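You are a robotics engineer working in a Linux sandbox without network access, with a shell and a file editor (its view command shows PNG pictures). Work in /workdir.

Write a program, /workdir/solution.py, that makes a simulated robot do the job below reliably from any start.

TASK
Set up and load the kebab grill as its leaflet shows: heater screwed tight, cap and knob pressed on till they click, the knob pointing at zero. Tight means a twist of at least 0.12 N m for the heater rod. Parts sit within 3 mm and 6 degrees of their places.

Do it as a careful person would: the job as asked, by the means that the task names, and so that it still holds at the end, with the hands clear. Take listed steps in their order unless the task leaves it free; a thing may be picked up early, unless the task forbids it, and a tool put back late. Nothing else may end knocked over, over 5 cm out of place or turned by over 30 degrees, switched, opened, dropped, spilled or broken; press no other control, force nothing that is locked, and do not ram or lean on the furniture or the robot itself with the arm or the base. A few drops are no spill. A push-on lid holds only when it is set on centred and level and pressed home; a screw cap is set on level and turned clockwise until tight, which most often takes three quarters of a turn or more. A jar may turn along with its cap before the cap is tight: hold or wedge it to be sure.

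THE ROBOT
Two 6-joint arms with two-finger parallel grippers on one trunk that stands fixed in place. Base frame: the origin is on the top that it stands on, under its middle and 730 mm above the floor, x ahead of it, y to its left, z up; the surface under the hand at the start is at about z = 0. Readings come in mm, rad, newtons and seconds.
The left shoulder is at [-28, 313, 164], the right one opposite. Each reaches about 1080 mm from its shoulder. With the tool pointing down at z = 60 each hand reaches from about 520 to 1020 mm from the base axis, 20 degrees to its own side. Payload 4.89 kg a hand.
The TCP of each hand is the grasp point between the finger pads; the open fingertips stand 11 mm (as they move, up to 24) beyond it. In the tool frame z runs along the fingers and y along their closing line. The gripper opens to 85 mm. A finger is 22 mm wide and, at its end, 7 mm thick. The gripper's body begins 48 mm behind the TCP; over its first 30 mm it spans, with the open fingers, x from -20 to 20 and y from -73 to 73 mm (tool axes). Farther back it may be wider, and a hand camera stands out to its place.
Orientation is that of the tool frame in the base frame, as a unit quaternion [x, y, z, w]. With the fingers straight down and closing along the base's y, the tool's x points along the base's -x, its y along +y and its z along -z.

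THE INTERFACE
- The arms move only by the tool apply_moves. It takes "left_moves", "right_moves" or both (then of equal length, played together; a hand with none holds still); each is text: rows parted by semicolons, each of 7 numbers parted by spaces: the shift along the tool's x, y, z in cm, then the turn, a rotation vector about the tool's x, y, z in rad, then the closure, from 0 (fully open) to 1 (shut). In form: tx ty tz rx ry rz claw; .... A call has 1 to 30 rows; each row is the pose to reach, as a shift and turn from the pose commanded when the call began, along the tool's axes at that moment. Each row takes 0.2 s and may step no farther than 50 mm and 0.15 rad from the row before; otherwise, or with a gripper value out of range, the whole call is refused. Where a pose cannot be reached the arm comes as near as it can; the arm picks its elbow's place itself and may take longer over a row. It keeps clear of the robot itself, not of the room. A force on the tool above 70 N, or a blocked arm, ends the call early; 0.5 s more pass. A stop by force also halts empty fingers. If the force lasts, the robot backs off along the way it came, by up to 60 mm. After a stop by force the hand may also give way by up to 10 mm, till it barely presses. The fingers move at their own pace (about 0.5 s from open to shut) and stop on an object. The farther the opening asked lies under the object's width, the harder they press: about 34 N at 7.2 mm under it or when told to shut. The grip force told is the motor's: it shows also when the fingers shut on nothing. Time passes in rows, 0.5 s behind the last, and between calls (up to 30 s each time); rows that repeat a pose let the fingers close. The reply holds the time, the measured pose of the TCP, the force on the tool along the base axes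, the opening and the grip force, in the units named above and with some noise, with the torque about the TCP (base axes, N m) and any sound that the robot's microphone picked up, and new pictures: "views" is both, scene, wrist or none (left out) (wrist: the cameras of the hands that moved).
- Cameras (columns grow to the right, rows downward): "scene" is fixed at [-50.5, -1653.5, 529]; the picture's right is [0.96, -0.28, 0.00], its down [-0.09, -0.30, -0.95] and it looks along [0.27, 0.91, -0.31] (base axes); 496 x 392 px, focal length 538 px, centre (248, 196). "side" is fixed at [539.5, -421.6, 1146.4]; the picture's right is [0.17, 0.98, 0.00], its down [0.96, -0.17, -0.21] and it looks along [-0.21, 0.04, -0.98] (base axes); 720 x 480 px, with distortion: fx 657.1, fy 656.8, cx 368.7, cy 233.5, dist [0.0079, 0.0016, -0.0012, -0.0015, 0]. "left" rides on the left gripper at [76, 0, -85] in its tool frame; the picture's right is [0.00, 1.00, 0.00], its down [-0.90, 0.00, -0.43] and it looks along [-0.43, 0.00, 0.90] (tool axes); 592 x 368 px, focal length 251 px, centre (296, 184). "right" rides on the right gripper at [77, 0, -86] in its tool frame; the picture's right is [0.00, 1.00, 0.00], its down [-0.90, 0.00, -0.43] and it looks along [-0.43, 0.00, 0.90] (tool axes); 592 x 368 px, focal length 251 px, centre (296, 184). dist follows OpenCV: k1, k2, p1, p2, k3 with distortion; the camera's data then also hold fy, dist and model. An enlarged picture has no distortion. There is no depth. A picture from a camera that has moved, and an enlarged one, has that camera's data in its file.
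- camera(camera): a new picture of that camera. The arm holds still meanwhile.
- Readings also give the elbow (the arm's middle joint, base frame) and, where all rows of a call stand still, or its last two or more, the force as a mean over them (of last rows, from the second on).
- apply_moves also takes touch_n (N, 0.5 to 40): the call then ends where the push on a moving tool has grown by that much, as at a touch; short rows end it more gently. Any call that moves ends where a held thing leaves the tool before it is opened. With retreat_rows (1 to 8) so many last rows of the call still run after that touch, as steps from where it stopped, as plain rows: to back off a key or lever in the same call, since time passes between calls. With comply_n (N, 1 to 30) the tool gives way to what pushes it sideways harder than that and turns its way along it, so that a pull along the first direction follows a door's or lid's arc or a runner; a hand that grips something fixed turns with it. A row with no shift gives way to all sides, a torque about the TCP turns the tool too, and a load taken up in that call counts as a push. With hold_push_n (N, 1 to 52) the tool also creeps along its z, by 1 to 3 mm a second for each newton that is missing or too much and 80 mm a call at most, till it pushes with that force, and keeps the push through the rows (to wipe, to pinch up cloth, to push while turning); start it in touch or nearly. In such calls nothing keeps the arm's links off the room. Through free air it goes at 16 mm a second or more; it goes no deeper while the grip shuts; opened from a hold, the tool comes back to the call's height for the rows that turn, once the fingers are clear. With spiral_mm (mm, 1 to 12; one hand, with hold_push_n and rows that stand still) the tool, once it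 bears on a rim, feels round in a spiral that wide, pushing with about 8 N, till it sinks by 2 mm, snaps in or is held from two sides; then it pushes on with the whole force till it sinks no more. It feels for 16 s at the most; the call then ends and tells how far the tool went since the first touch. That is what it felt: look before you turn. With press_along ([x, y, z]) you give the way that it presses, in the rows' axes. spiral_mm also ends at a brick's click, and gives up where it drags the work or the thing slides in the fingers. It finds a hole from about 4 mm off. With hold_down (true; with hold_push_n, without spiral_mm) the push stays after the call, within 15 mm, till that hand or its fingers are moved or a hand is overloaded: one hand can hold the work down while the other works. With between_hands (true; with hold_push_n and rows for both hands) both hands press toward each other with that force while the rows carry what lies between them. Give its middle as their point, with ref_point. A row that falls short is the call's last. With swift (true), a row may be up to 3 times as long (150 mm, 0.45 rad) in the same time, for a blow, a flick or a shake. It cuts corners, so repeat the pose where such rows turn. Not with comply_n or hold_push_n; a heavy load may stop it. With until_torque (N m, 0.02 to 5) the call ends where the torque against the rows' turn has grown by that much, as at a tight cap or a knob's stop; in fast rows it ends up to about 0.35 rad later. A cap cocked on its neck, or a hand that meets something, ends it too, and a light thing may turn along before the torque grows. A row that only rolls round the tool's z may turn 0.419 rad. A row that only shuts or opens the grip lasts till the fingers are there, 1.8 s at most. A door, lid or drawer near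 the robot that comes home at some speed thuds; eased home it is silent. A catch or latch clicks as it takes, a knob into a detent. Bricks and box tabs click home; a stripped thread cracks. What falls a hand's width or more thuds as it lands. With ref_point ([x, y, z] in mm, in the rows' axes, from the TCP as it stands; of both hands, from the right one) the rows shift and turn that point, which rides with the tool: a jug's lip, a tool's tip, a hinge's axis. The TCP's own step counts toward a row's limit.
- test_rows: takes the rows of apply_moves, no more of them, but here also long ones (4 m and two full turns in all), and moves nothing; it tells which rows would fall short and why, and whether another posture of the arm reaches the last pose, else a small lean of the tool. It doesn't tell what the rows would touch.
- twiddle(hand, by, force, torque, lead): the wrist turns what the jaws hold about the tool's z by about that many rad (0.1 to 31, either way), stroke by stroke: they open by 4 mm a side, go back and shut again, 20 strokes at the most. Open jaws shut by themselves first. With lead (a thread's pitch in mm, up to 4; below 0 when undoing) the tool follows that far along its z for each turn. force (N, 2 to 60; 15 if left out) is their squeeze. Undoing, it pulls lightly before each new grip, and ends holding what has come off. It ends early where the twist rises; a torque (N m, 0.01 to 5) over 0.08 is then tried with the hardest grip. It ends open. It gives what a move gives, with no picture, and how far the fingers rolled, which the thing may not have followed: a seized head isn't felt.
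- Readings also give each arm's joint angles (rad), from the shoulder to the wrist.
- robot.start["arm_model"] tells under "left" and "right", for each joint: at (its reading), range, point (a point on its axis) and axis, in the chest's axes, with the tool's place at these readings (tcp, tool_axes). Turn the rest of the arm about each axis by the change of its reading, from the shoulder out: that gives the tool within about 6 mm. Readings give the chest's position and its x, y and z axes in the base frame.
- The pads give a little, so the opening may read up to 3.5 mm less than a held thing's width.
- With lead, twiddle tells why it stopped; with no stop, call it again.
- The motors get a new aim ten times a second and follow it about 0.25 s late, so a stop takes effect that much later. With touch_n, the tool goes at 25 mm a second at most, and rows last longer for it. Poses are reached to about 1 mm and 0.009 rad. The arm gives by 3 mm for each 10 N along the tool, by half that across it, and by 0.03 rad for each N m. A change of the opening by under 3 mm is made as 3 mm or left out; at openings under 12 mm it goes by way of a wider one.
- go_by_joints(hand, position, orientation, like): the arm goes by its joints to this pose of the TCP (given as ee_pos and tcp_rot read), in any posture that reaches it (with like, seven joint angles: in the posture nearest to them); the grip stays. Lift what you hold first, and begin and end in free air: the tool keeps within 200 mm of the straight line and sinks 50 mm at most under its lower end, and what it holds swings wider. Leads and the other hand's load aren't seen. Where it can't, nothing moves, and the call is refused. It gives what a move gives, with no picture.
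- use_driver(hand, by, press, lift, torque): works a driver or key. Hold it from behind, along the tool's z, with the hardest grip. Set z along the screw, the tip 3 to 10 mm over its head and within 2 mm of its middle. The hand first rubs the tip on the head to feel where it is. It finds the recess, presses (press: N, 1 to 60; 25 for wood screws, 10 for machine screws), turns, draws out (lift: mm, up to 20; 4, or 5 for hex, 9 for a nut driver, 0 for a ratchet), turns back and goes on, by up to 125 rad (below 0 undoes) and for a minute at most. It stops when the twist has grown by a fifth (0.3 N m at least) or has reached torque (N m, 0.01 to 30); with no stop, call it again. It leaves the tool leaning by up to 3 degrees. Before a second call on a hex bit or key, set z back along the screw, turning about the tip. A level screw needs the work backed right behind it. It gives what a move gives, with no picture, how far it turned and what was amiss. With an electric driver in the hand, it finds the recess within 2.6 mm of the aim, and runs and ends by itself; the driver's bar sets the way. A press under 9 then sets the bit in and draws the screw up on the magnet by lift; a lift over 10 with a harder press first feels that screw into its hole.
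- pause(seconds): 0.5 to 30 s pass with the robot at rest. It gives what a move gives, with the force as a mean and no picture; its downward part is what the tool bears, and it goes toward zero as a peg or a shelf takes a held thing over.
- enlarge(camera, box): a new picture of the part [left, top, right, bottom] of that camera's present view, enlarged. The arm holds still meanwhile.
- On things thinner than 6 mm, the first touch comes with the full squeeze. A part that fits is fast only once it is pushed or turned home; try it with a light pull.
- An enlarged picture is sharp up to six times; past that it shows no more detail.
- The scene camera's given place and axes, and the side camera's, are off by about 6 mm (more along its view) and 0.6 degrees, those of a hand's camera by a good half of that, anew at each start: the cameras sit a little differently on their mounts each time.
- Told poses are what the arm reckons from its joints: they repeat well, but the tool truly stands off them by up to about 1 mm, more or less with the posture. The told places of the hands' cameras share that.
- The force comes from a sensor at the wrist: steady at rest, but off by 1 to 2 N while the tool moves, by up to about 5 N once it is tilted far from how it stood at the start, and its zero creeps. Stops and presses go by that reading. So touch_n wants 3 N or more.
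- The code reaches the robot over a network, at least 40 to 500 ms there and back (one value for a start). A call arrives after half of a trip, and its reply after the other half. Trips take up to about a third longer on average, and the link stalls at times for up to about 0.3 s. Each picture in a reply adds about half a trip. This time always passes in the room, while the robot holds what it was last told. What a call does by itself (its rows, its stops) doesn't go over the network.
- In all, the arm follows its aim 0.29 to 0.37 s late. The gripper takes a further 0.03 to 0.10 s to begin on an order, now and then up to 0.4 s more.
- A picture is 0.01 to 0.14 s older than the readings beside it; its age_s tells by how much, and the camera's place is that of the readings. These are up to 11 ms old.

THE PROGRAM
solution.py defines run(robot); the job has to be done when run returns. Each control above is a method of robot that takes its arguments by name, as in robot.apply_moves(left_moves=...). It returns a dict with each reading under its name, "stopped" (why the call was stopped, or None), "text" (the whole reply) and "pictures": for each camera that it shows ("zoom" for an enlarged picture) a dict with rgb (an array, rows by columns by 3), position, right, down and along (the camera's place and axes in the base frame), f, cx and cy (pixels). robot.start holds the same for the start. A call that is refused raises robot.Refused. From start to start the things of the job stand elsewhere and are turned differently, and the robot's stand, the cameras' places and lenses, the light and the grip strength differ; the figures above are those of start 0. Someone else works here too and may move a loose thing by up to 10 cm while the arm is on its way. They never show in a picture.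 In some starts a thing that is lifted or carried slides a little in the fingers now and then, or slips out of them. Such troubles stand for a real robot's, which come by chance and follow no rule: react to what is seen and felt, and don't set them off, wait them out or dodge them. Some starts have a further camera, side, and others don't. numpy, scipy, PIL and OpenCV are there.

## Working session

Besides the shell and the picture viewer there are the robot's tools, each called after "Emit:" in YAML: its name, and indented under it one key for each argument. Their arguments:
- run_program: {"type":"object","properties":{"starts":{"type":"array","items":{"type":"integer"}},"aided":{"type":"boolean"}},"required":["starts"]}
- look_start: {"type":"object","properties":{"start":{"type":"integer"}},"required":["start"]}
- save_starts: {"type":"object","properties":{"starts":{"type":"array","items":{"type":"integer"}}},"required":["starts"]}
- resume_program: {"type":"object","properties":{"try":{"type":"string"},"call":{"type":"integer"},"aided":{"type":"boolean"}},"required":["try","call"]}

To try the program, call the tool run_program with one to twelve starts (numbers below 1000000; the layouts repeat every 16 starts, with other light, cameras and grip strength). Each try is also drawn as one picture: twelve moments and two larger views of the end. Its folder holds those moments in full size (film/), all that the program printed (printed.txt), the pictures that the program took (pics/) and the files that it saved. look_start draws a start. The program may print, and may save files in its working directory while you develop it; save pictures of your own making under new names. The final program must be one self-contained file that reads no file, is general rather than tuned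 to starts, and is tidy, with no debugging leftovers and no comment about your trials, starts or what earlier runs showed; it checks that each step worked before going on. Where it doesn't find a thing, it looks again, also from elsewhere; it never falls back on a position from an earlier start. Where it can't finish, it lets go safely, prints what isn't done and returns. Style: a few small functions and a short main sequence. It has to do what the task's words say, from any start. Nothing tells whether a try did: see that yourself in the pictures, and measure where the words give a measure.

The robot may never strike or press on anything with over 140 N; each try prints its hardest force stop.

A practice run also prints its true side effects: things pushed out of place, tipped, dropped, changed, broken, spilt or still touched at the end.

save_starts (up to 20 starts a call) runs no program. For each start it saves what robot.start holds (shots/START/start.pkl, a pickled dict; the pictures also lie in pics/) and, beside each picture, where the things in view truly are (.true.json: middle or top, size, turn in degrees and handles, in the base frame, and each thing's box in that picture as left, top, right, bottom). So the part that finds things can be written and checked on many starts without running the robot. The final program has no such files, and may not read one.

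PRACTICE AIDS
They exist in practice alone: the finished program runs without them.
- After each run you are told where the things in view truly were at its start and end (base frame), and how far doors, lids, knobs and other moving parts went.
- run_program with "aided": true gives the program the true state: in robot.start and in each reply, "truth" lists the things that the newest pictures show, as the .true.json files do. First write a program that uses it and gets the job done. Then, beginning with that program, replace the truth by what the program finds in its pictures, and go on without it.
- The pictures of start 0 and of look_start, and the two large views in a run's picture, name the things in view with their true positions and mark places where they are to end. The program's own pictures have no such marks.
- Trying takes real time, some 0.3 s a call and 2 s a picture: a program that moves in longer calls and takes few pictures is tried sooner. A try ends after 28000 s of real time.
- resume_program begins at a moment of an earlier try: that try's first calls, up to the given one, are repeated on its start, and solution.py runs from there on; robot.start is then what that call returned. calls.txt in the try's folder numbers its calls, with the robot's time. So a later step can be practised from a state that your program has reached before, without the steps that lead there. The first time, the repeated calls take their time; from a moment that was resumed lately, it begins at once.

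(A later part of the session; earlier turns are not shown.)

```bash
cd /workdir; cat src/30_see.py src/35_detect.py
```

```text
# ---------------------------------------------------------------- the parts, and how they look

# Middle and spread of log(red / green), log(blue / green) and log(brightest channel).
COLOURS = {'green': ((-0.55, -0.65, 4.8), (0.3, 0.4, 1.0)), 'purple': ((0.45, 0.33, 5.0), (0.3, 0.2, 1.0)),
           'red': ((0.72, -0.08, 4.8), (0.33, 0.25, 1.0)), 'tan': ((0.16, -0.2, 5.2), (0.15, 0.17, 0.6)),
           'brown': ((0.32, -0.2, 4.7), (0.15, 0.18, 0.6)), 'dark': ((0.0, 0.05, 3.9), (0.17, 0.2, 0.75)),
           'white': ((0.02, -0.03, 5.45), (0.12, 0.16, 0.5)), 'grey': ((-0.07, 0.11, 5.3), (0.16, 0.19, 0.9)),
           'glass': ((-0.06, 0.0, 5.1), (0.18, 0.2, 0.8))}


@dataclass
class Piece:
    """A hollow cylinder along a part's z; `edges` weighs its outline."""
    low: float
    high: float
    outer: float
    inner: float = 0
    colour: str = None
    edges: float = 1
    x: float = 0
    y: float = 0


class Kind:
    """A sort of part."""

    def __init__(self, name, pieces, clear=False):
        self.name, self.pieces, self.clear = name, pieces, clear
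        self.table = np.array([(p.x, p.y, p.low, p.high, p.outer, p.inner) for p in pieces])
        self.length, self.radius = self.table[:, 3].max(), self.table[:, 4].max()
        self.middle = shift(self.length / 2 * Z)

    def hides(self, points, eye):
        """Which points lie behind this part as seen from the eye, all in the part's frame."""
        low, high, outer, inner = self.table[:, 2:].T + np.array([[0.3], [-0.3], [-0.3], [0.3]])
        way = (eye - points)[:, None] + 1e-6
        start = points[:, None, :2] - self.table[:, :2]
        ends = np.clip(np.sort([(z - points[:, 2:]) / way[..., 2] for z in (low, high)], 0), 0, 1)
        nearest = np.clip(-dot(start, way[..., :2]) / dot(way[..., :2], way[..., :2]), *ends)
        radii = [norm(start + t[..., None] * way[..., :2], axis=-1) for t in (nearest, *ends)]
        return ((ends[1] > ends[0]) & (radii[0] < outer) & (np.maximum(*radii[1:]) > inner)).any(1) & (not self.clear)

    def marks(self, eye, density):
        """What the eye should see, as rows of a point, an edge's direction there, a weight and a colour's number.

        Edges have numbers below 0. Seen from aside, a clear part has one for each rim and side, as all have to show.
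        """
        rows, aside = [], abs(unit(eye - at(self.middle))[2]) < 0.7
        groups = -1 - np.arange(4) * (self.clear and aside)
        faint = 0.3 if self.clear and not aside else 1

        def add(piece, radius, angle, z, along, weight, number):
            radius, angle, z = (a.ravel() for a in np.broadcast_arrays(radius, angle, z))
            c, s, one = np.cos(angle), np.sin(angle), np.ones(len(z))
            way = (0 * one, 0 * one, one) if along else (-s, c, 0 * one)
            rows.append(np.stack([piece.x + radius * c, piece.y + radius * s, z, *way, weight * one, number * one], 1))

        for p in self.pieces:
            facing = np.arctan2(eye[1] - p.y, eye[0] - p.x)
            grazing = np.arccos(min(1, p.outer / (np.hypot(eye[0] - p.x, eye[1] - p.y) + 1e-6)))
            count = int((p.high - p.low) * density / 3) + 1
            heights = (p.low + (p.high - p.low) * (np.arange(count) + 0.5) / count)[:, None]
            for radius, (z, weight, group) in product((p.outer, p.inner), zip((p.high, p.low), (1, faint), groups)):
                if radius and p.edges:
                    add(p, radius, circle(int(7 * density * np.sqrt(radius))) + facing, z, False, p.edges * weight, group)
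            for angle, group in zip((facing - grazing, facing + grazing), groups[2:]):
                if p.edges and grazing > 0.5:
                    add(p, p.outer, angle, heights, True, p.edges * min(1, grazing) * faint, group)
            if p.colour:
                number = list(COLOURS).index(p.colour)
                add(p, p.inner + (p.outer - p.inner) * 0.6, circle(8), np.array([[p.low], [p.high]]), False, 1, number)
                if grazing > 0.7 and abs(unit(eye - p.high * Z)[2]) < 0.85:
                    add(p, p.outer, facing + np.array([-0.5, 0, 0.5]), heights, False, 1, number)
        rows = np.vstack(rows)
        return rows[~self.hides(rows[:, :3], eye)]


PLATE, PEG_TOP, SHAFT_OUT = 50, 76, 142
PEGS = 74 * ring(16)[1::2]
GRILL = Kind('grill', [Piece(0, 48, 108, colour='red'), Piece(48, PLATE, 105.5, colour='grey'),
                       Piece(PLATE, 61.5, 19.5, 9.6), Piece(0, 32, 37, colour='dark', edges=0, x=-SHAFT_OUT),
                       Piece(32, 41.3, 3, x=-SHAFT_OUT)]
             + [Piece(0, 32, 12, edges=0, x=x - SHAFT_OUT, y=y) for x, y in grid([-26, 26], [-26, 26])]
             + [Piece(PLATE, PEG_TOP, 7.5, 5, x=x, y=y) for x, y, _ in PEGS])
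HEATER = Kind('heater', [Piece(0, 16, 9, edges=0), Piece(16, 27.3, 13.6, colour='white'), Piece(27.3, 112, 10.2),
                         Piece(112, 135.2, 12.8, colour='white'), Piece(135.2, 146, 3.9)])
TUBE = Kind('tube', [Piece(0, 136, 23.2, 20.8, 'glass')], clear=True)
CAP = Kind('cap', [Piece(0, 4.5, 20, edges=0), Piece(4.5, 6, 25.7, 11.1, 'grey'), Piece(6, 23, 11.1, colour='dark')])
CUP = Kind('cup', [Piece(0, 1, 26, 9.3, 'grey', edges=0), Piece(1, 17.5, 26, 24.7), Piece(1, 12, 9.3, 8.2)])
CAP_LEVEL = 184
READY_GRILL = Kind('grill with cap and cups', GRILL.pieces + [
    replace(piece, low=piece.low + z, high=piece.high + z, x=x, y=y)
    for kind, places in ((CAP, [CAP_LEVEL * Z]), (CUP, PEGS + PLATE * Z)) for x, y, z in places for piece in kind.pieces])
KNOB = Kind('knob', [Piece(0, 12.3, 13.9, 3, 'grey'), Piece(12.3, 17, 13.9, edges=0),
                     Piece(17, 17.7, 13.2, colour='grey')])
SKEWER = Kind('skewer', [Piece(0, 3, 1, edges=0), Piece(3, 35, 1.9), Piece(35, 60.5, 13.5, colour='red', edges=0),
                         Piece(60.5, 66.3, 14.6, colour='purple', edges=0.6), Piece(66.3, 84, 12, colour='tan', edges=0),
                         Piece(84, 109, 13.5, colour='red', edges=0), Piece(109, 115, 14.2, colour='green', edges=0.6),
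                         Piece(115, 133, 11, colour='tan', edges=0), Piece(133, 143, 1.9),
                         Piece(143, 178.5, 7.8, colour='brown')])


@dataclass(eq=False)
class Part:
    """A thing on the table or in a hand; `score` tells how well the pictures bore its pose out."""
    kind: Kind
    T: np.ndarray
    score: float = 0
    placed: bool = False
    tries: int = 0
    clicked_on: bool = False

    @property
    def middle(self):
        return at(self.T @ self.kind.middle)

    @property
    def upright(self):
        return self.T[2, 2] > 0.8

    def solids(self):
        t = self.kind.table
        return np.c_[apply(self.T, t[:, :3]), apply(self.T, t[:, [0, 1, 3]]), t[:, 4]]

    def outline(self):
        """Points around the part's two ends."""
        return apply(self.T @ turn(Z, circle(8)), self.kind.radius * X + np.outer([0, self.kind.length], Z)).reshape(-1, 3)

    def spheres(self):
        """Spheres (x, y, z, radius) that about cover the part."""
        length, radius = self.kind.length, min(self.kind.radius, self.kind.length / 2)
        around = (self.kind.radius - radius) * ring(8)
        heights = np.linspace(0.8 * radius, length - 0.8 * radius, int(length / radius * 0.8))
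        centres = np.unique((around + np.outer(heights, Z)[:, None]).reshape(-1, 3), axis=0)
        return np.c_[apply(self.T, centres), np.full(len(centres), radius + 1)]


@lru_cache(96)
def layer(view, number, blur):
    """A view's likeness to a colour, or for number -1 its edges as vectors of twice their angle; last, its validity."""
    if blur:
        return cv2.GaussianBlur(layer(view, number, 0), (0, 0), blur)
    logs = np.log(cv2.GaussianBlur(view.rgb.astype(np.float32), (0, 0), 0.8) + 8)
    if number < 0:
        gx, gy = (cv2.Scharr(logs, -1, *order) / 32 for order in ((1, 0), (0, 1)))
        doubled = np.stack([dot(gx, gx) - dot(gy, gy), 2 * dot(gx, gy)], -1) / 3
        size = norm(doubled, axis=-1, keepdims=True) ** 0.5 + 1e-6
        image = doubled / (size * (size + 0.04))
    else:
        middle, spread = np.float32(list(COLOURS.values())[number])
        shade = np.dstack([logs[..., ::2] - logs[..., 1:2], np.maximum.reduce(cv2.split(logs))])
        image = np.exp(-((shade - middle) / spread) ** 2 @ np.float32([0.5] * 3))
    return np.dstack([image, np.ones_like(view.hidden)]) * (1 - view.hidden[..., None])


class Match:
    """Tells how well the views bear out poses near a part's own; `blur` is the tolerance in mm."""

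    def __init__(self, part, views, blur, others=(), density=1.0):
        self.terms, self.density, self.lines = [], density, [np.zeros((1, 6))]
        for view in (v for v in views if v.depth(part.middle) > 20):
            marks = part.kind.marks(apply(inv(part.T), at(view.T)[None])[0], density)
            for other in others:
                if segment_distance(other.middle[None], part.middle, at(view.T))[0] < 150:
                    local = apply(inv(other.T), np.vstack([apply(part.T, marks[:, :3]), at(view.T)]))
                    marks = marks[~other.kind.hides(local[:-1], local[-1])]
            points, ways = apply(part.T, marks[:, :3]), marks[:, 3:6] @ part.T[:3, :3].T
            self.lines.append(np.c_[points, unit(np.cross(ways, points - at(view.T)))][marks[:, 7] < 0])
            sigma = 1.5 ** round(np.log(max(blur * view.f / view.depth(part.middle), 0.6)) / np.log(1.5))
            u, v = unit(view.project(points + ways) - view.project(points)).T
            doubled = np.c_[v * v - u * u, -2 * u * v] * np.sqrt(1 + sigma ** 2 / 4)
            for number in np.unique(marks[:, 7]).astype(int):
                k = marks[:, 7] == number
                self.terms.append((view, layer(view, max(number, -1), sigma), number, marks[k], doubled[k] if number < 0 else 1))

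    def __call__(self, poses):
        sums = {}
        for view, image, number, marks, gains in self.terms:
            values = sample(image, view.project(apply(poses, marks[:, :3])))
            sums[number] = sums.get(number, 0) + np.stack([dot(values[..., :-1], gains), values[..., -1]]) @ marks[:, 6]
        means = {number: s[0] / (s[1] + (20 if number < 0 else 2) * self.density) for number, s in sums.items()}
        edges = [np.logaddexp(0, 40 * mean) / 40 for number, mean in means.items() if number < 0] or [np.zeros(len(poses))]
        colours = [mean for number, mean in means.items() if number >= 0] or [0.5]
        return np.prod(edges, 0) ** (1 / len(edges)) * (0.3 + np.mean(colours, 0))

    def stiffness(self, frame):
        """How far the edges move in the views, squared, for small shifts and turns along a frame's axes."""
        lines = np.vstack(self.lines)
        across = lines[:, 3:] @ frame[:3, :3]
        moves = np.c_[across, np.cross(apply(inv(frame), lines[:, :3]), across)]
        return moves.T @ moves / len(moves)


def refine(part, views, reach, swing, others=(), free=(1, 1, 1, 1, 1, 0), frame=None, rounds=4, sharp=0.35):
    """Fits a part to the views, from up to `reach` mm and `swing` rad off, along the free axes of a frame."""
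    frame = part.T @ part.kind.middle if frame is None else frame
    scale, mean = np.multiply(free, [reach] * 3 + [swing] * 3), np.zeros(6)

    def poses(steps):
        return frame @ shift(steps[..., :3] * scale[:3]) @ turn(steps[..., 3:] * scale[3:]) @ inv(frame) @ part.T

    for k, blur in enumerate(np.geomspace(max(reach / 3, 0.6), sharp, rounds)):
        match = Match(Part(part.kind, poses(mean)), views, blur, others)
        stiffness = match.stiffness(frame) * np.outer(scale, scale) / (blur * (1 if k else 2)) ** 2
        spread = np.linalg.cholesky(inv(stiffness + 2 * np.eye(6)))
        for _ in range(4):
            steps = np.vstack([mean, mean + rng.normal(size=(80 if k else 160, 6)) @ spread.T])
            best = steps[np.argsort(0.003 * dot(steps, steps) - match(poses(steps)))[:10]]
            spread = np.linalg.cholesky(0.5 * (best - mean).T @ (best - mean) / len(best) + 0.3 * spread @ spread.T)
            mean = best.mean(0)
    fitted = Part(part.kind, poses(mean))
    fitted.score = Match(fitted, views, sharp, others)(fitted.T[None])[0]
    return fitted


def views_of(point, views, most=4):
    """The views that show a point most nearly head on."""
    shown = [v for v in views if v.depth(point) > 0 and sample(v.hidden, v.project(point[None]), 1)[0] == 0]
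    return sorted(shown, key=lambda v: norm(point - at(v.T)) / np.sqrt(v.f))[:most]


def search(kind, attitudes, spots, views, count, step=3.0):
    """The most likely poses of a kind, among these attitudes at the table's spots."""
    found = []
    tiles = np.floor(spots[:, :2] / 90)
    for tile in np.unique(tiles, axis=0):
        places = spots[(tiles == tile).all(1)]
        near = views_of(places.mean(0) + at(attitudes[0] @ kind.middle) * Z, views, 4)
        for attitude in attitudes if len(near) >= min(len(views), 2) else ():
            poses = shift(places) @ attitude
            scores = Match(Part(kind, shift(places.mean(0)) @ attitude), near, step * 0.55, density=0.5)(poses)
            found += [Part(kind, poses[k], scores[k]) for k in np.argsort(-scores)[:12]]
    return distinct(found, max(kind.radius, 15))[:count]


def distinct(parts, gap):
    """The best of each group of parts that lie within a gap of each other."""
    kept, middles = [], np.zeros((0, 3))
    for part in sorted(parts, key=lambda p: -p.score):
        if (norm(middles - part.middle, axis=1) > gap).all():
            kept, middles = kept + [part], np.vstack([middles, part.middle])
    return kept


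def mount_error(views, grill):
    """How a hand's camera sits on its mount, from where its views show the grill's pegs."""
    marks = PEGS + PEG_TOP * Z
    fits = [refine(grill, [view], 12, 0.04, free=np.ones(6), rounds=7) for view in views]
    seen = [(view, apply(inv(view.T) @ fit.T, marks)) for view, fit in zip(views, fits) if fit.score > 0.25]
    if len(seen) < 4:
        raise Trouble('the grill did not show well enough to calibrate on')

    def misses(p):
        pegs = apply(grill.T @ shift(p[6:8] @ [X, Y]) @ turn(Z, p[8] / 100), marks)
        cameras = [view.told @ shift(p[:3]) @ turn(p[3:6] / 600) for view, _ in seen]
        sights = [unit(apply(inv(camera), pegs)) - unit(local) for camera, (_, local) in zip(cameras, seen)]
        return np.r_[300 * np.ravel(sights), p[:6] / 8]

    p = least_squares(misses, np.zeros(9), loss='soft_l1', f_scale=0.5).x
    return shift(p[:3]) @ turn(p[3:6] / 600)


# How many there are of each kind, and the least score that counts as seeing one, in the order of their claims.
STOCK = {CAP: (1, 0.36), HEATER: (1, 0.3), KNOB: (1, 0.38), CUP: (8, 0.27), TUBE: (1, 0.15), SKEWER: (8, 0.15)}


def lying(kind, count):
    return shift(kind.radius * Z) @ turn(Z, circle(count)) @ turn(Y, np.pi / 2) @ inv(kind.middle)


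def attitudes_of(kind):
    """The ways in which a kind may rest, in groups from the most likely on."""
    standing, over = [np.eye(4)], [shift(kind.length * Z) @ DOWN]
    if kind is SKEWER:
        pitch, yaw = grid([0, 0.35], circle(24)).T
        return [turn(Z, yaw) @ turn(Y, np.pi / 2 - pitch) @ shift(-112 * Z)]
    return {HEATER: [standing, lying(kind, 32)], TUBE: [standing, lying(kind, 36)[:18]],
            KNOB: [standing, lying(kind, 16)[:8], over], CAP: [standing, over], CUP: [standing, over]}[kind]


def spots_for(kind, views, box):
    """Where to search in a box (two corners), and how far apart; a skewer is searched for by its green ring."""
    step = 5 if kind is TUBE else 3
    spots = grid(*(np.arange(*ends, step) for ends in np.transpose(box)), [15, 35, 55] if kind is SKEWER else [5])
    if kind is not SKEWER:
        return spots, step
    green = sum(sample(layer(view, 0, 0.6), view.project(spots))[:, 0] > 0.27 for view in views)
    return spots[green >= 2], step


def overlap(part, others):
    pairs = [pair for other in others for pair in ((part, other), (other, part))]
    return any(cylinder_distance(a.middle[None], b.solids())[0] < 4 for a, b in pairs)


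def examine(part, views, known):
    """A rough find, fitted closely; a cap counts for nothing where a cup, which looks much like it, fits better."""
    views = views_of(part.middle, views)
    fit = refine(part, views, 9, 0.25 if part.kind in (SKEWER, CUP) else 0.08, known)
    if part.kind is CAP and refine(Part(CUP, fit.T), views, 9, 0.08, known).score > 1.15 * fit.score:
        fit.score = 0
    return fit


def detect(kind, views, box, known, wanted, credit):
    """Up to `wanted` parts of a kind that the views show within a box, besides the known things."""
    for view in views:
        view.hide([part for part in known if kind in (TUBE, KNOB) and part.kind is not GRILL])
    spots, step = spots_for(kind, views, box)
    found, fits = [], []
    for attitudes in attitudes_of(kind) if len(spots) else ():
        if sum(part.score > 1.25 * STOCK[kind][1] for part in found) < wanted:
            rough = [part for part in search(kind, attitudes, spots, views, 100, step) if not overlap(part, known)]
            for part in sorted(rough, key=lambda p: -p.score * credit(p))[:3 * wanted + 5]:
                fits.append(examine(part, views, known))
                fits[-1].score *= credit(fits[-1])
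            found = []
            for part in sorted(fits, key=lambda p: -p.score):
                if part.score > STOCK[kind][1] and not overlap(part, known + found):
                    found.append(part)
    for view in views:
        view.hide(())
    return found[:wanted]


def mark_angle(T, views):
    """The direction of the red mark on a knob at T, about its z; None if no mark shows."""
    plan = grid(*[np.arange(-10.4, 10.5, 0.2)] * 2)
    plan = plan[norm(plan, axis=1) < 10.5]
    face = apply(T, np.c_[plan, np.full(len(plan), KNOB.length + 1)])
    ways = []
    for view in (view for view in views if unit(at(view.T) - face[0]) @ axis_of(T) > 0.3):
        logs = np.log(sample(view.rgb, view.project(face)) + 8.0)
        red = logs[:, 0] - logs[:, 1] - np.median(logs[:, 0] - logs[:, 1])
        mark = plan[red > max(0.3, np.percentile(red, 98) / 2)]
        if 300 < len(mark) < 1300:
            way = np.linalg.eigh(np.cov(mark.T))[1][:, 1]
            ways.append(way * np.sign(way @ mark.mean(0)))
    return np.arctan2(*np.sum(ways, 0)[::-1]) if ways else None
```

```bash
cd /workdir; cat src/40_arm.py src/50_world.py
```

```text
# ---------------------------------------------------------------- the room and the arms

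class Relief:
    """Heights over a grid of cells, and the distance from them."""

    def __init__(self, heights, corner, cell, reach):
        self.heights, self.corner, self.cell = heights, np.r_[corner, 0], cell
        levels = np.arange(0, heights.max() + reach + cell, cell)
        flat = np.stack([cv2.distanceTransform(np.uint8(heights < z), cv2.DIST_L2, 5) for z in levels])
        flat = np.minimum(flat, reach / cell + 1) ** 2
        squared = flat.copy()
        for k in range(1, int(reach / cell) + 1):
            np.minimum(squared[k:], flat[:-k] + k * k, out=squared[k:])
        self.field = np.moveaxis((np.sqrt(squared) - 0.5) * cell, 0, -1)
        self.reach = reach

    def distance(self, points):
        cells = np.moveaxis((points - self.corner) / self.cell, -1, 0)
        distance = ndimage.map_coordinates(self.field, cells, order=1, cval=self.reach)
        return np.where(distance < self.reach - self.cell, distance, 1e3)

    def height(self, points):
        cells = np.moveaxis((points - self.corner)[..., :2] / self.cell, -1, 0)
        return ndimage.map_coordinates(self.heights, cells, order=0, cval=1e3)


class Arm:
    """One arm: its state, its camera, and its moves; `grasp` is the held part's pose in the tool's frame."""

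    def __init__(self, world, side):
        self.world, self.side = world, side
        self.mount = np.eye(4)
        self.held, self.grasp, self.width = None, np.eye(4), 0
        self.closure, self.strength, self.failed = 0.0, 50, []
        self.base = SHOULDER * MIRROR[side]

    def read(self, name):
        return np.array(self.world.readings[f'{self.side}_{name}'])

    @property
    def T(self):
        return pose(Rotation.from_quat(self.read('tcp_rot')).as_matrix(), self.read('ee_pos'))

    @property
    def q(self):
        return np.delete(self.read('joint angles'), 2)

    @property
    def other(self):
        return next(arm for arm in self.world.arms if arm is not self)

    @contextmanager
    def trying(self, tool):
        """Keeps a tool pose in mind as one to be avoided, if what is done there ends in trouble."""
        self.failed.append(tool)
        yield
        self.failed.pop()

    def spheres(self):
        centres, radii, _ = link_spheres(skeleton(self.side, self.q)[0])
        hand = hand_spheres(self.read('opening'))
        foot = [(*self.base[:2], z, 74) for z in (0, 50, 100, 164)]
        return np.vstack([foot, np.c_[centres, radii + 4], np.c_[apply(self.T, hand[:, :3]), hand[:, 3]]])

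    def cylinders(self, q):
        links, tool = skeleton(self.side, q)
        links.append((at(tool) - 110 * axis_of(tool), at(tool) - 10 * axis_of(tool), 100))
        links[2:] = [(a, b, r + 35) for a, b, r in links[2:]]
        return np.array([cylinder(a - 0.6 * r * unit(b - a), b + 0.6 * r * unit(b - a), r) for a, b, r in links])

    def yaw_towards(self, point):
        x, y, _ = (point - self.base) * MIRROR[self.side]
        return np.arctan2(y, x)

    def yaw_range(self, yaw, solids):
        """How far the shoulder can turn either way from a yaw before it meets one of the solids."""
        q = np.outer(np.arange(-2.9, 2.9, 0.05), np.eye(6)[0])
        centres, radii, numbers = link_spheres(skeleton(self.side, q)[0])
        blocked = q[(cylinder_distance(centres, solids) - radii)[:, numbers == 1].min(1) < 5, 0]
        return blocked[blocked < yaw].max(initial=-3), blocked[blocked >= yaw].min(initial=3)

    def resting(self):
        """Joint angles that keep the arm up, with its shoulder turned off the table as far as there is room."""
        options = np.array([[yaw, -0.4, 0.9, 0.5, np.pi / 2, yaw] for yaw in (1.5, 1.1, 0.7, 0.3, -0.1, -0.9, -1.3, -2.2)])
        low, high = self.yaw_range(self.q[0], self.world.solids())
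        room = self.clearance(options, self.world.obstacles(self, np.zeros((0, 7))), 85)
        return options[np.argmax(np.minimum(room, 10) + 1e4 * ((low < options[:, 0]) & (options[:, 0] < high)))]

    def rest(self):
        if np.abs(self.q - self.resting()).max() > 0.1:
            self.travel(self.resting())

    def gaps(self, q, distance, opening=None):
        """How far the spheres of arm, hand and load keep from the robot and from `distance`, and their radii.

        With an opening given, the hand counts as empty."""
        hand = hand_spheres(self.read('opening') if opening is None else opening)
        load = Part(self.held.kind, self.grasp).spheres() if self.held and opening is None else np.zeros((0, 4))
        load[:, 3] += 0.08 * norm(load[:, :3], axis=1)
        links, tool = skeleton(self.side, q)
        centres, radii, numbers = link_spheres(links)
        centres = np.concatenate([centres, apply(tool, hand[:, :3]), apply(tool, load[:, :3])], 1)
        radii, numbers = np.r_[radii, hand[:, 3], load[:, 3]], np.r_[numbers, [8] * len(hand), [9] * len(load)]
        gaps, own = distance(centres), numbers < 9
        gaps = np.minimum(gaps, np.where(own & (numbers >= 4), cylinder_distance(centres, FEET), np.inf))
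        for k, first, keep_out in ((0, 4, 8), (1, 5, 20), (2, 5, 20), (4, 7, 0)):
            a, b, r = links[k]
            gaps = np.minimum(gaps, np.where(numbers >= first, segment_distance(centres, a, b) - r - keep_out * own, np.inf))
        head = (at(tool) - TOOL * axis_of(tool) - self.base) * MIRROR[self.side]
        gaps[:, 3] = np.minimum(gaps[:, 3], head[:, 0] * np.cos(q[:, 0]) + head[:, 1] * np.sin(q[:, 0]) + 20)
        return gaps - radii - np.clip(radii / 6 - 1, 0, 5), radii

    def clearance(self, q, distance, opening=None):
        q = np.reshape(q, (-1, 6))
        return np.where(np.isfinite(q).all(1), self.gaps(np.nan_to_num(q), distance, opening)[0].min(1), -1e3)

    def move(self, targets, **options):
        """Plays tool poses as rows; the grip stays as self.closure says."""
        steps = inv(self.T) @ np.asarray(targets)
        return self.play(np.c_[at(steps) / 10, rotvec(steps)], **options)

    def play(self, rows, **options):
        text = ';'.join(' '.join(f'{v:.4f}' for v in (*row, self.closure)) for row in rows)
        return self.world.call('apply_moves', **{f'{self.side}_moves': text}, **options)

    def follow(self, path, speed=32):
        """Goes along a path of joint angles, easing in and out."""
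        for start, end in zip(path, path[1:]):
            tools = skeleton(self.side, np.linspace(start, end, 40))[1]
            steps = inv(tools[:-1]) @ tools[1:]
            pace = max(norm(at(steps), axis=1).max() / speed, norm(rotvec(steps), axis=1).max() / 0.12)
            count = int(39 * max(pace, np.abs(end - start).max() / 39 / 0.14)) + 3
            weights = np.minimum(np.minimum(np.arange(count) + 1, np.arange(count, 0, -1)) / 2.5, 1)
            tools = skeleton(self.side, start + (end - start) * (np.cumsum(weights) / weights.sum())[:, None])[1]
            for rows in np.array_split(tools, (count + 29) // 30):
                reply = self.move(rows)
                if reply['stopped'] or norm(at(self.T) - at(rows[-1])) > 12:
                    raise Trouble(f"the {self.side} arm was held up: {reply['stopped']}")

    def route(self, goal, distance, margin):
        """A path of joint angles to the goal that keeps clear: straight, over the top, or by two random trees."""
        start = self.q
        ends = [np.minimum(gaps, max(gaps.min(), 2)) - 1 for gaps in self.gaps(np.array([start, goal]), distance)[0]]

        def free(a, b):
            if np.isnan(b).any():
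                return False
            q = np.linspace(a, b, int(np.abs(b - a) @ (700, 700, 600, 400, 400, 200) / 15) + 2)
            near = [gaps + 50 * np.abs(q - end).max(1, keepdims=True) for gaps, end in zip(ends, (start, goal))]
            least = np.minimum(margin, np.minimum(*near))
            return all((self.gaps(q[k::4], distance)[0] >= least[k::4]).all() for k in range(min(4, len(q))))

        trees = [[(start,)], [(goal,)]]
        for tree, rise in product(trees, (50, 110, 180)):
            q = joints_for(self.side, shift(rise * Z) @ skeleton(self.side, tree[0][0])[1])
            tree += [tree[-1] + (q,)] if free(tree[-1][-1], q) else []
        pairs = sorted(product(*trees), key=lambda pair: len(pair[0]) + len(pair[1]))
        path = next((a + b[::-1] for a, b in pairs if free(a[-1], b[-1])), None)
        for k in range(1200):
            if path:
                break
            grown, other = trees[k % 2], trees[1 - k % 2]
            aim = np.clip(start + (goal - start) * rng.random() + rng.normal(size=6) * (0.4 + k / 600), *LIMITS.T)
            branch = min(grown, key=lambda b: norm(b[-1] - aim))
            q = branch[-1] + (aim - branch[-1]) * min(1, rng.uniform(0.15, 0.8) / norm(aim - branch[-1]))
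            if free(branch[-1], q):
                grown.append(branch + (q,))
                meeting = min(other, key=lambda b: norm(b[-1] - q))
                if free(q, meeting[-1]):
                    path = (grown[-1] + meeting[::-1])[::-1 if k % 2 else 1]
        if not path:
            return None
        short = [0]
        while short[-1] < len(path) - 1:
            i = short[-1]
            short.append(next(j for j in range(len(path) - 1, i, -1) if j == i + 1 or free(path[i], path[j])))
        return [path[i] for i in short]

    def travel(self, goal):
        distance = self.world.obstacles(self, self.other.cylinders(self.other.q))
        path = np.isfinite(goal).all() and (self.route(goal, distance, 12) or self.route(goal, distance, 3))
        if not path:
            raise Trouble(f'no free way for the {self.side} arm')
        self.follow(path)

    def glide(self, target, step=20, **options):
        """Moves the tool in a straight line."""
        whole = inv(self.T) @ target
        count = int(max(norm(at(whole)) / step, norm(rotvec(whole)) / 0.08)) + 1
        share = np.linspace(0, 1, min(count, 30) + 1)[1:, None]
        return self.play(share * np.r_[at(whole) / 10, rotvec(whole)], **options)

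    def grip(self, opening):
        closure, self.closure = self.closure, float(np.clip(1 - opening / 85, 0, 1))
        if closure != self.closure:
            self.play(np.zeros((1, 6)))

    def close_on(self, width, force):
        """Shuts the grip on a thing in stages, so that the fingers meet it slowly."""
        for opening in (width + 5, width + 1.7):
            if self.read('opening') > opening + 2.5:
                self.grip(opening)
        self.grip(width - 7.2 * force / self.strength)
        self.width = width

    def holding(self):
        """The held part, where it is now."""
        return Part(self.held.kind, self.T @ self.grasp)

    def photo(self, points=None, least=0):
        """A view from the hand's camera: all of it, or enlarged around some points, to a field at least so wide."""
        self.world.call('pause', seconds=0.5)
        if points is None:
            picture = self.world.call('camera', camera=self.side)['pictures'][self.side]
        else:
            wide = self.world.wide[self.side]
            local = apply(inv(self.T @ CAMERA @ self.mount), np.reshape(points, (-1, 3)))
            size = np.array(wide['rgb'].shape[1::-1])
            pixels = np.clip((wide['cx'], wide['cy']) + wide['f'] * local[:, :2] / np.maximum(local[:, 2:], 1), 0, size)
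            share = max(*(np.ptp(pixels, axis=0) / size * 1.15), least * wide['f'] / local[:, 2].mean() / size[0])
            half = size * np.clip(share, 1 / 6, 1) / 2
            centre = np.clip((pixels.min(0) + pixels.max(0)) / 2, half, size - half)
            box = np.r_[centre - half, centre + half].round().astype(int).tolist()
            picture = self.world.call('enlarge', camera=self.side, box=box)['pictures']['zoom']
        return View(picture, self, self.world.robot_spheres())


class World:
    """The robot, and all that it knows of the table: the parts, the room's relief, and the finer one of the ground."""
    CORNER, SIZE, UNSEEN, BOARD = np.array([-300, -1500]), np.array([1100, 2600]), 300, 10

    def __init__(self, robot):
        self.robot, self.readings = robot, dict(robot.start)
        self.wide = dict(robot.start['pictures'])
        self.left, self.right = self.arms = [Arm(self, 'left'), Arm(self, 'right')]
        self.grill, self.parts, self.lost, self.mirages = None, [], [], []
        self.searches, self.clicked = 0, False
        self.bounds, self.sill = np.array([[-420, -1300], [720, 560]], float), np.zeros((0, 7))
        self.grounds = np.full((3, *self.SIZE // 4), np.nan, np.float32)
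        self.scan([])

    def call(self, name, **arguments):
        try:
            reply = getattr(self.robot, name)(**arguments)
        except self.robot.Refused as refusal:
            raise Trouble(f'{name} was refused: {refusal}')
        self.readings.update(reply)
        self.clicked |= any(sound in reply.get('heard', '') for sound in ('snap', 'click'))
        return reply

    def all(self, kind):
        return [part for part in self.parts if part.kind is kind]

    def loose(self, kind):
        return [part for part in self.all(kind) if not part.placed]

    def besides(self, part):
        return [other for other in self.parts if other is not part]

    def lose(self, part):
        """Strikes off a part that is no longer where it was thought to be."""
        self.parts.remove(part)
        self.lost.append(part)

    def solids(self):
        standing = [part for part in self.parts if all(part is not arm.held for arm in self.arms)]
        return np.vstack([MAST, self.sill] + [part.solids() for part in standing])

    def robot_spheres(self):
        mast = [(*(c[:3] + (c[3:6] - c[:3]) * t), c[6] + 3) for c in MAST[:3]
                for t in np.linspace(0, 1, int(norm(c[3:6] - c[:3]) / 25))]
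        return np.vstack([mast] + [arm.spheres() for arm in self.arms])

    def unknown(self, points, gap):
        """Which points lie on none of the known parts."""
        result = np.ones(len(points), bool)
        for part in self.parts:
            near = np.flatnonzero(norm(points - part.middle, axis=1) < part.kind.length / 2 + 2 * part.kind.radius + 40)
            result[near] &= cylinder_distance(points[near], part.solids()) > gap * (1 + part.kind.clear)
        return result

    def scan(self, pairs):
        """Maps the table from pairs of views from high up; a point counts if more pairs bear it out than see through it."""
        scans = [(a, levelled(stereo(a, b, middle, 0.4 * a.depth(middle), a.depth(middle) + 80))) for a, b, middle in pairs]
        self.points = np.vstack([np.zeros((0, 3))] + [off_robot(surface[::3], view) for view, surface in scans])
        self.votes = sum((agreement(self.points, *scan) for scan in scans), np.zeros(len(self.points)))
        self.map_room()

    def map_room(self):
        """Builds the reliefs of all that is not a known part; what no view has reached counts as high."""
        self.points[~self.unknown(self.points, 14), 2] = 0
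        cells = self.SIZE // 10
        heights = height_map(self.points[self.votes >= 2], self.CORNER, cells, 10, 0.75, 3)
        places = self.CORNER + 10 * grid(*map(np.arange, cells)).reshape(*cells, 2)
        self.seen = ndimage.binary_fill_holes(ndimage.binary_closing(np.isfinite(heights), iterations=2))
        far = np.min([norm(places - arm.base[:2], axis=-1) for arm in self.arms], 0) > 300
        heights = ndimage.grey_opening(np.nan_to_num(heights), 2)
        heights[~self.seen & far & (places[..., 0] > 250)] = self.UNSEEN
        lowest, median, highest = np.sort(self.grounds, 0)
        self.ground = np.where(np.isnan(highest), lowest, median)
        close = ndimage.map_coordinates(np.isfinite(self.ground), np.indices(cells) * 2.5, order=0)
        self.room = Relief(np.where(heights > np.where(close, 70, 20), heights, -1), self.CORNER, 10, 100)
        ground = np.minimum(np.nan_to_num(self.ground), 80)
        self.floor = Relief(np.select([ground < 5.5, ground < 17], [-1, self.BOARD], ground), self.CORNER, 4, 24)

    def see_through(self, a, b, middle):
        """Gives the surface that two more views show, and takes votes from the room's points in front of it."""
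        surface = stereo(a, b, middle, 0.5 * a.depth(middle), (a.depth(middle) + middle[2]) * 1.2)
        tall = self.points[:, 2] > 15
        self.votes[tall] += 2 * np.minimum(agreement(self.points[tall], a, surface), 0)
        return off_robot(surface[::2], a)

    def scan_closely(self, a, b, middle):
        """Takes the ground's heights around a point from two close views; the last three such scans of a spot count.

        Doubtful points of the room that float high above this ground are struck off."""
        surface = self.see_through(a, b, middle)
        bare = surface[self.unknown(surface, 6) & (norm((surface - self.grill.middle)[:, :2], axis=1) > GRILL.radius + 8)]
        shown, heights = (height_map(points, self.CORNER, self.ground.shape, 4, 0.4, 4) for points in (surface, bare))
        below = ndimage.map_coordinates(shown, (self.points[:, :2] - self.CORNER).T / 4, order=0, cval=np.nan)
        self.votes[(self.votes == 2) & (self.points[:, 2] > below + 150)] = 0
        nearest = ndimage.distance_transform_edt(np.isnan(heights), return_distances=False, return_indices=True)
        around = np.minimum(ndimage.minimum_filter(heights[tuple(nearest)], 7), self.BOARD)
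        filled = np.where(np.isnan(heights), around, heights)
        shown = ndimage.binary_fill_holes(ndimage.binary_closing(np.isfinite(shown), iterations=3))
        newest = [ndimage.median_filter(filled, 3), *self.grounds[:2]]
        self.grounds = np.where(ndimage.binary_erosion(shown, iterations=2), np.float32(newest), self.grounds)
        self.map_room()

    def doubt_ground(self, part):
        """Forgets the bumps in the ground right beside a part, as the wood's grain can feign them."""
        places = grid(*map(np.arange, self.ground.shape), [0]) * 4 + np.r_[self.CORNER, part.middle[2]]
        near = cylinder_distance(places, part.solids()).reshape(self.ground.shape) < 25
        self.grounds[:, near] = 0
        self.map_room()

    def scanned(self, points):
        """Which points lie over ground that has been seen from close by."""
        cells = np.moveaxis((points[..., :2] - self.CORNER) / 4, -1, 0)
        return ndimage.map_coordinates(np.isfinite(self.ground), cells, order=0)

    def obstacles(self, arm, other=None):
        """The distance function of all that an arm has to keep clear of; the other arm rests unless it is given."""
        solids = np.vstack([self.solids(), arm.other.cylinders(arm.other.resting()) if other is None else other])
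        low = solids[:, [2, 5]].max(1) + solids[:, 6] < 200

        def distance(points):
            inside = np.minimum(points[..., :2] - self.bounds[0], self.bounds[1] - points[..., :2]).min(-1)
            gaps = np.min([inside, points[..., 2], cylinder_distance(points, solids[~low]), self.room.distance(points)], 0)
            near = points[..., 2] < 290
            gaps[near] = np.min([gaps[near], cylinder_distance(points[near], solids[low]), self.floor.distance(points[near])], 0)
            return gaps
        return distance

    def credit(self, part):
        """How far the room's relief speaks for a part: it stands clear of other things, and shows there if it is tall."""
        if sum(overlap(part, [mirage]) for mirage in self.mirages if mirage.kind is part.kind) > 1:
            return 0
        around, rim = (self.room.height(part.middle + (part.kind.radius + more) * ring(24)) for more in (25, -4))
        crowded = (around > 60).mean() > 0.35
        missing = part.kind is TUBE and part.upright and not (np.abs(rim - 140) < 30).any()
        return 0.5 if crowded or missing else 0.8 if part.T[2, 2] < -0.8 else 1

    def take_stock(self, kinds, views, box):
        for kind in kinds:
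            missing = STOCK[kind][0] - len(self.all(kind))
            self.parts += detect(kind, views, box, self.parts, missing, self.credit) if missing else []
            self.map_room()

    def stations(self, arm, middle, distance, base, wish):
        """Pairs of joint angles from which an arm's camera sees a point, with their costs."""
        angles = grid(rad([0, 18, 36]), circle(8), circle(12))
        angles = angles[(angles[:, 0] > 0) | (angles[:, 1] == 0)]
        sights = turn(Z, angles[:, 1]) @ turn(Y, angles[:, 0]) @ turn(Z, angles[:, 2] - angles[:, 1]) @ DOWN
        tools = [shift(middle) @ sights @ shift([s * base / 2, 0, -distance]) @ turn(X, -rad(11)) @ inv(CAMERA)
                 for s in (-1, 1)]
        q = joints_for(arm.side, np.stack(tools, 1))
        cost = wish(sights) + 0.5 * np.abs(q[:, 0] - arm.q) @ (1, 1, 1, 0.5, 0.5, 0.3)
        low, high = arm.yaw_range(arm.q[0], self.solids())
        usable = (np.abs(q[:, 0] - q[:, 1]).max(1) < 0.7) & (low < q[:, 0, 0]) & (q[:, 0, 0] < high)
        return [(cost[k], arm, q[k]) for k in np.flatnonzero(usable)]

    def look(self, middle, distance, widths, arms=None, base=60, wish=lambda sights: 12 * (1 + sights[:, 2, 2])):
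        """Views of a point from a hand's camera, from one place or from two that lie `base` apart."""
        arms = arms or self.arms
        clear = {arm: self.obstacles(arm) for arm in arms}
        options = [(cost + more / 30, arm, q) for arm in arms for more in (0, 70, 160)
                   for cost, arm, q in self.stations(arm, middle, distance + more, base, wish)]
        for _, arm, q in sorted(options, key=lambda option: option[0]):
            if self.in_sight(arm, q, middle) and arm.clearance(q, clear[arm], 85).min() > 12:
                break
        else:
            raise Trouble('no place to look from')
        if len(self.parts) > 1:
            arm.other.rest()
        arm.travel(q[0])
        arm.grip(85)
        views = [arm.photo(middle, width) if width else arm.photo() for width in widths]
        if base:
            arm.follow([arm.q, q[1]])
            views += [arm.photo(middle, width) if width else arm.photo() for width in widths]
        return views

    def in_sight(self, arm, q, middle):
        links, tools = skeleton(arm.side, q)
        line = middle + (at(tools @ CAMERA)[:, None] - middle) * np.linspace(0.2, 0.9, 12)[:, None]
        tall = [p.solids() for p in self.parts if p.upright and norm((p.middle - middle)[:2]) > 20 and p.kind.length > 100]
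        solids = np.vstack([MAST, arm.other.cylinders(arm.other.resting())] + tall)
        return min(cylinder_distance(line, solids).min(), *((segment_distance(line, a, b) - r).min() for a, b, r in links[:6])) > 12

    def fence_in(self):
        """Bounds the arms' room by the walls and the window sill, which show too poorly to be mapped."""
        x, y, _ = at(self.grill.T)
        self.bounds[1] = x + 345, max(y + 900, 540)
        self.sill = cylinder((x + 355, y - 1500, 255), (x + 355, y + 1500, 255), 60)[None]

    def move_grill(self, T):
        """Notes the grill's new pose, for it and for what sits on it."""
        change = T @ inv(self.grill.T)
        for part in self.parts:
            part.T = change @ part.T if part.placed else part.T


def off_robot(points, view):
    """The points that do not lie on the robot as it stood for a view."""
    for *centre, radius in view.robot[view.robot[:, 2] - view.robot[:, 3] < World.UNSEEN]:
        points = points[norm(points - centre, axis=1) > radius + 15]
    return points[points[:, 2] > -15]
```

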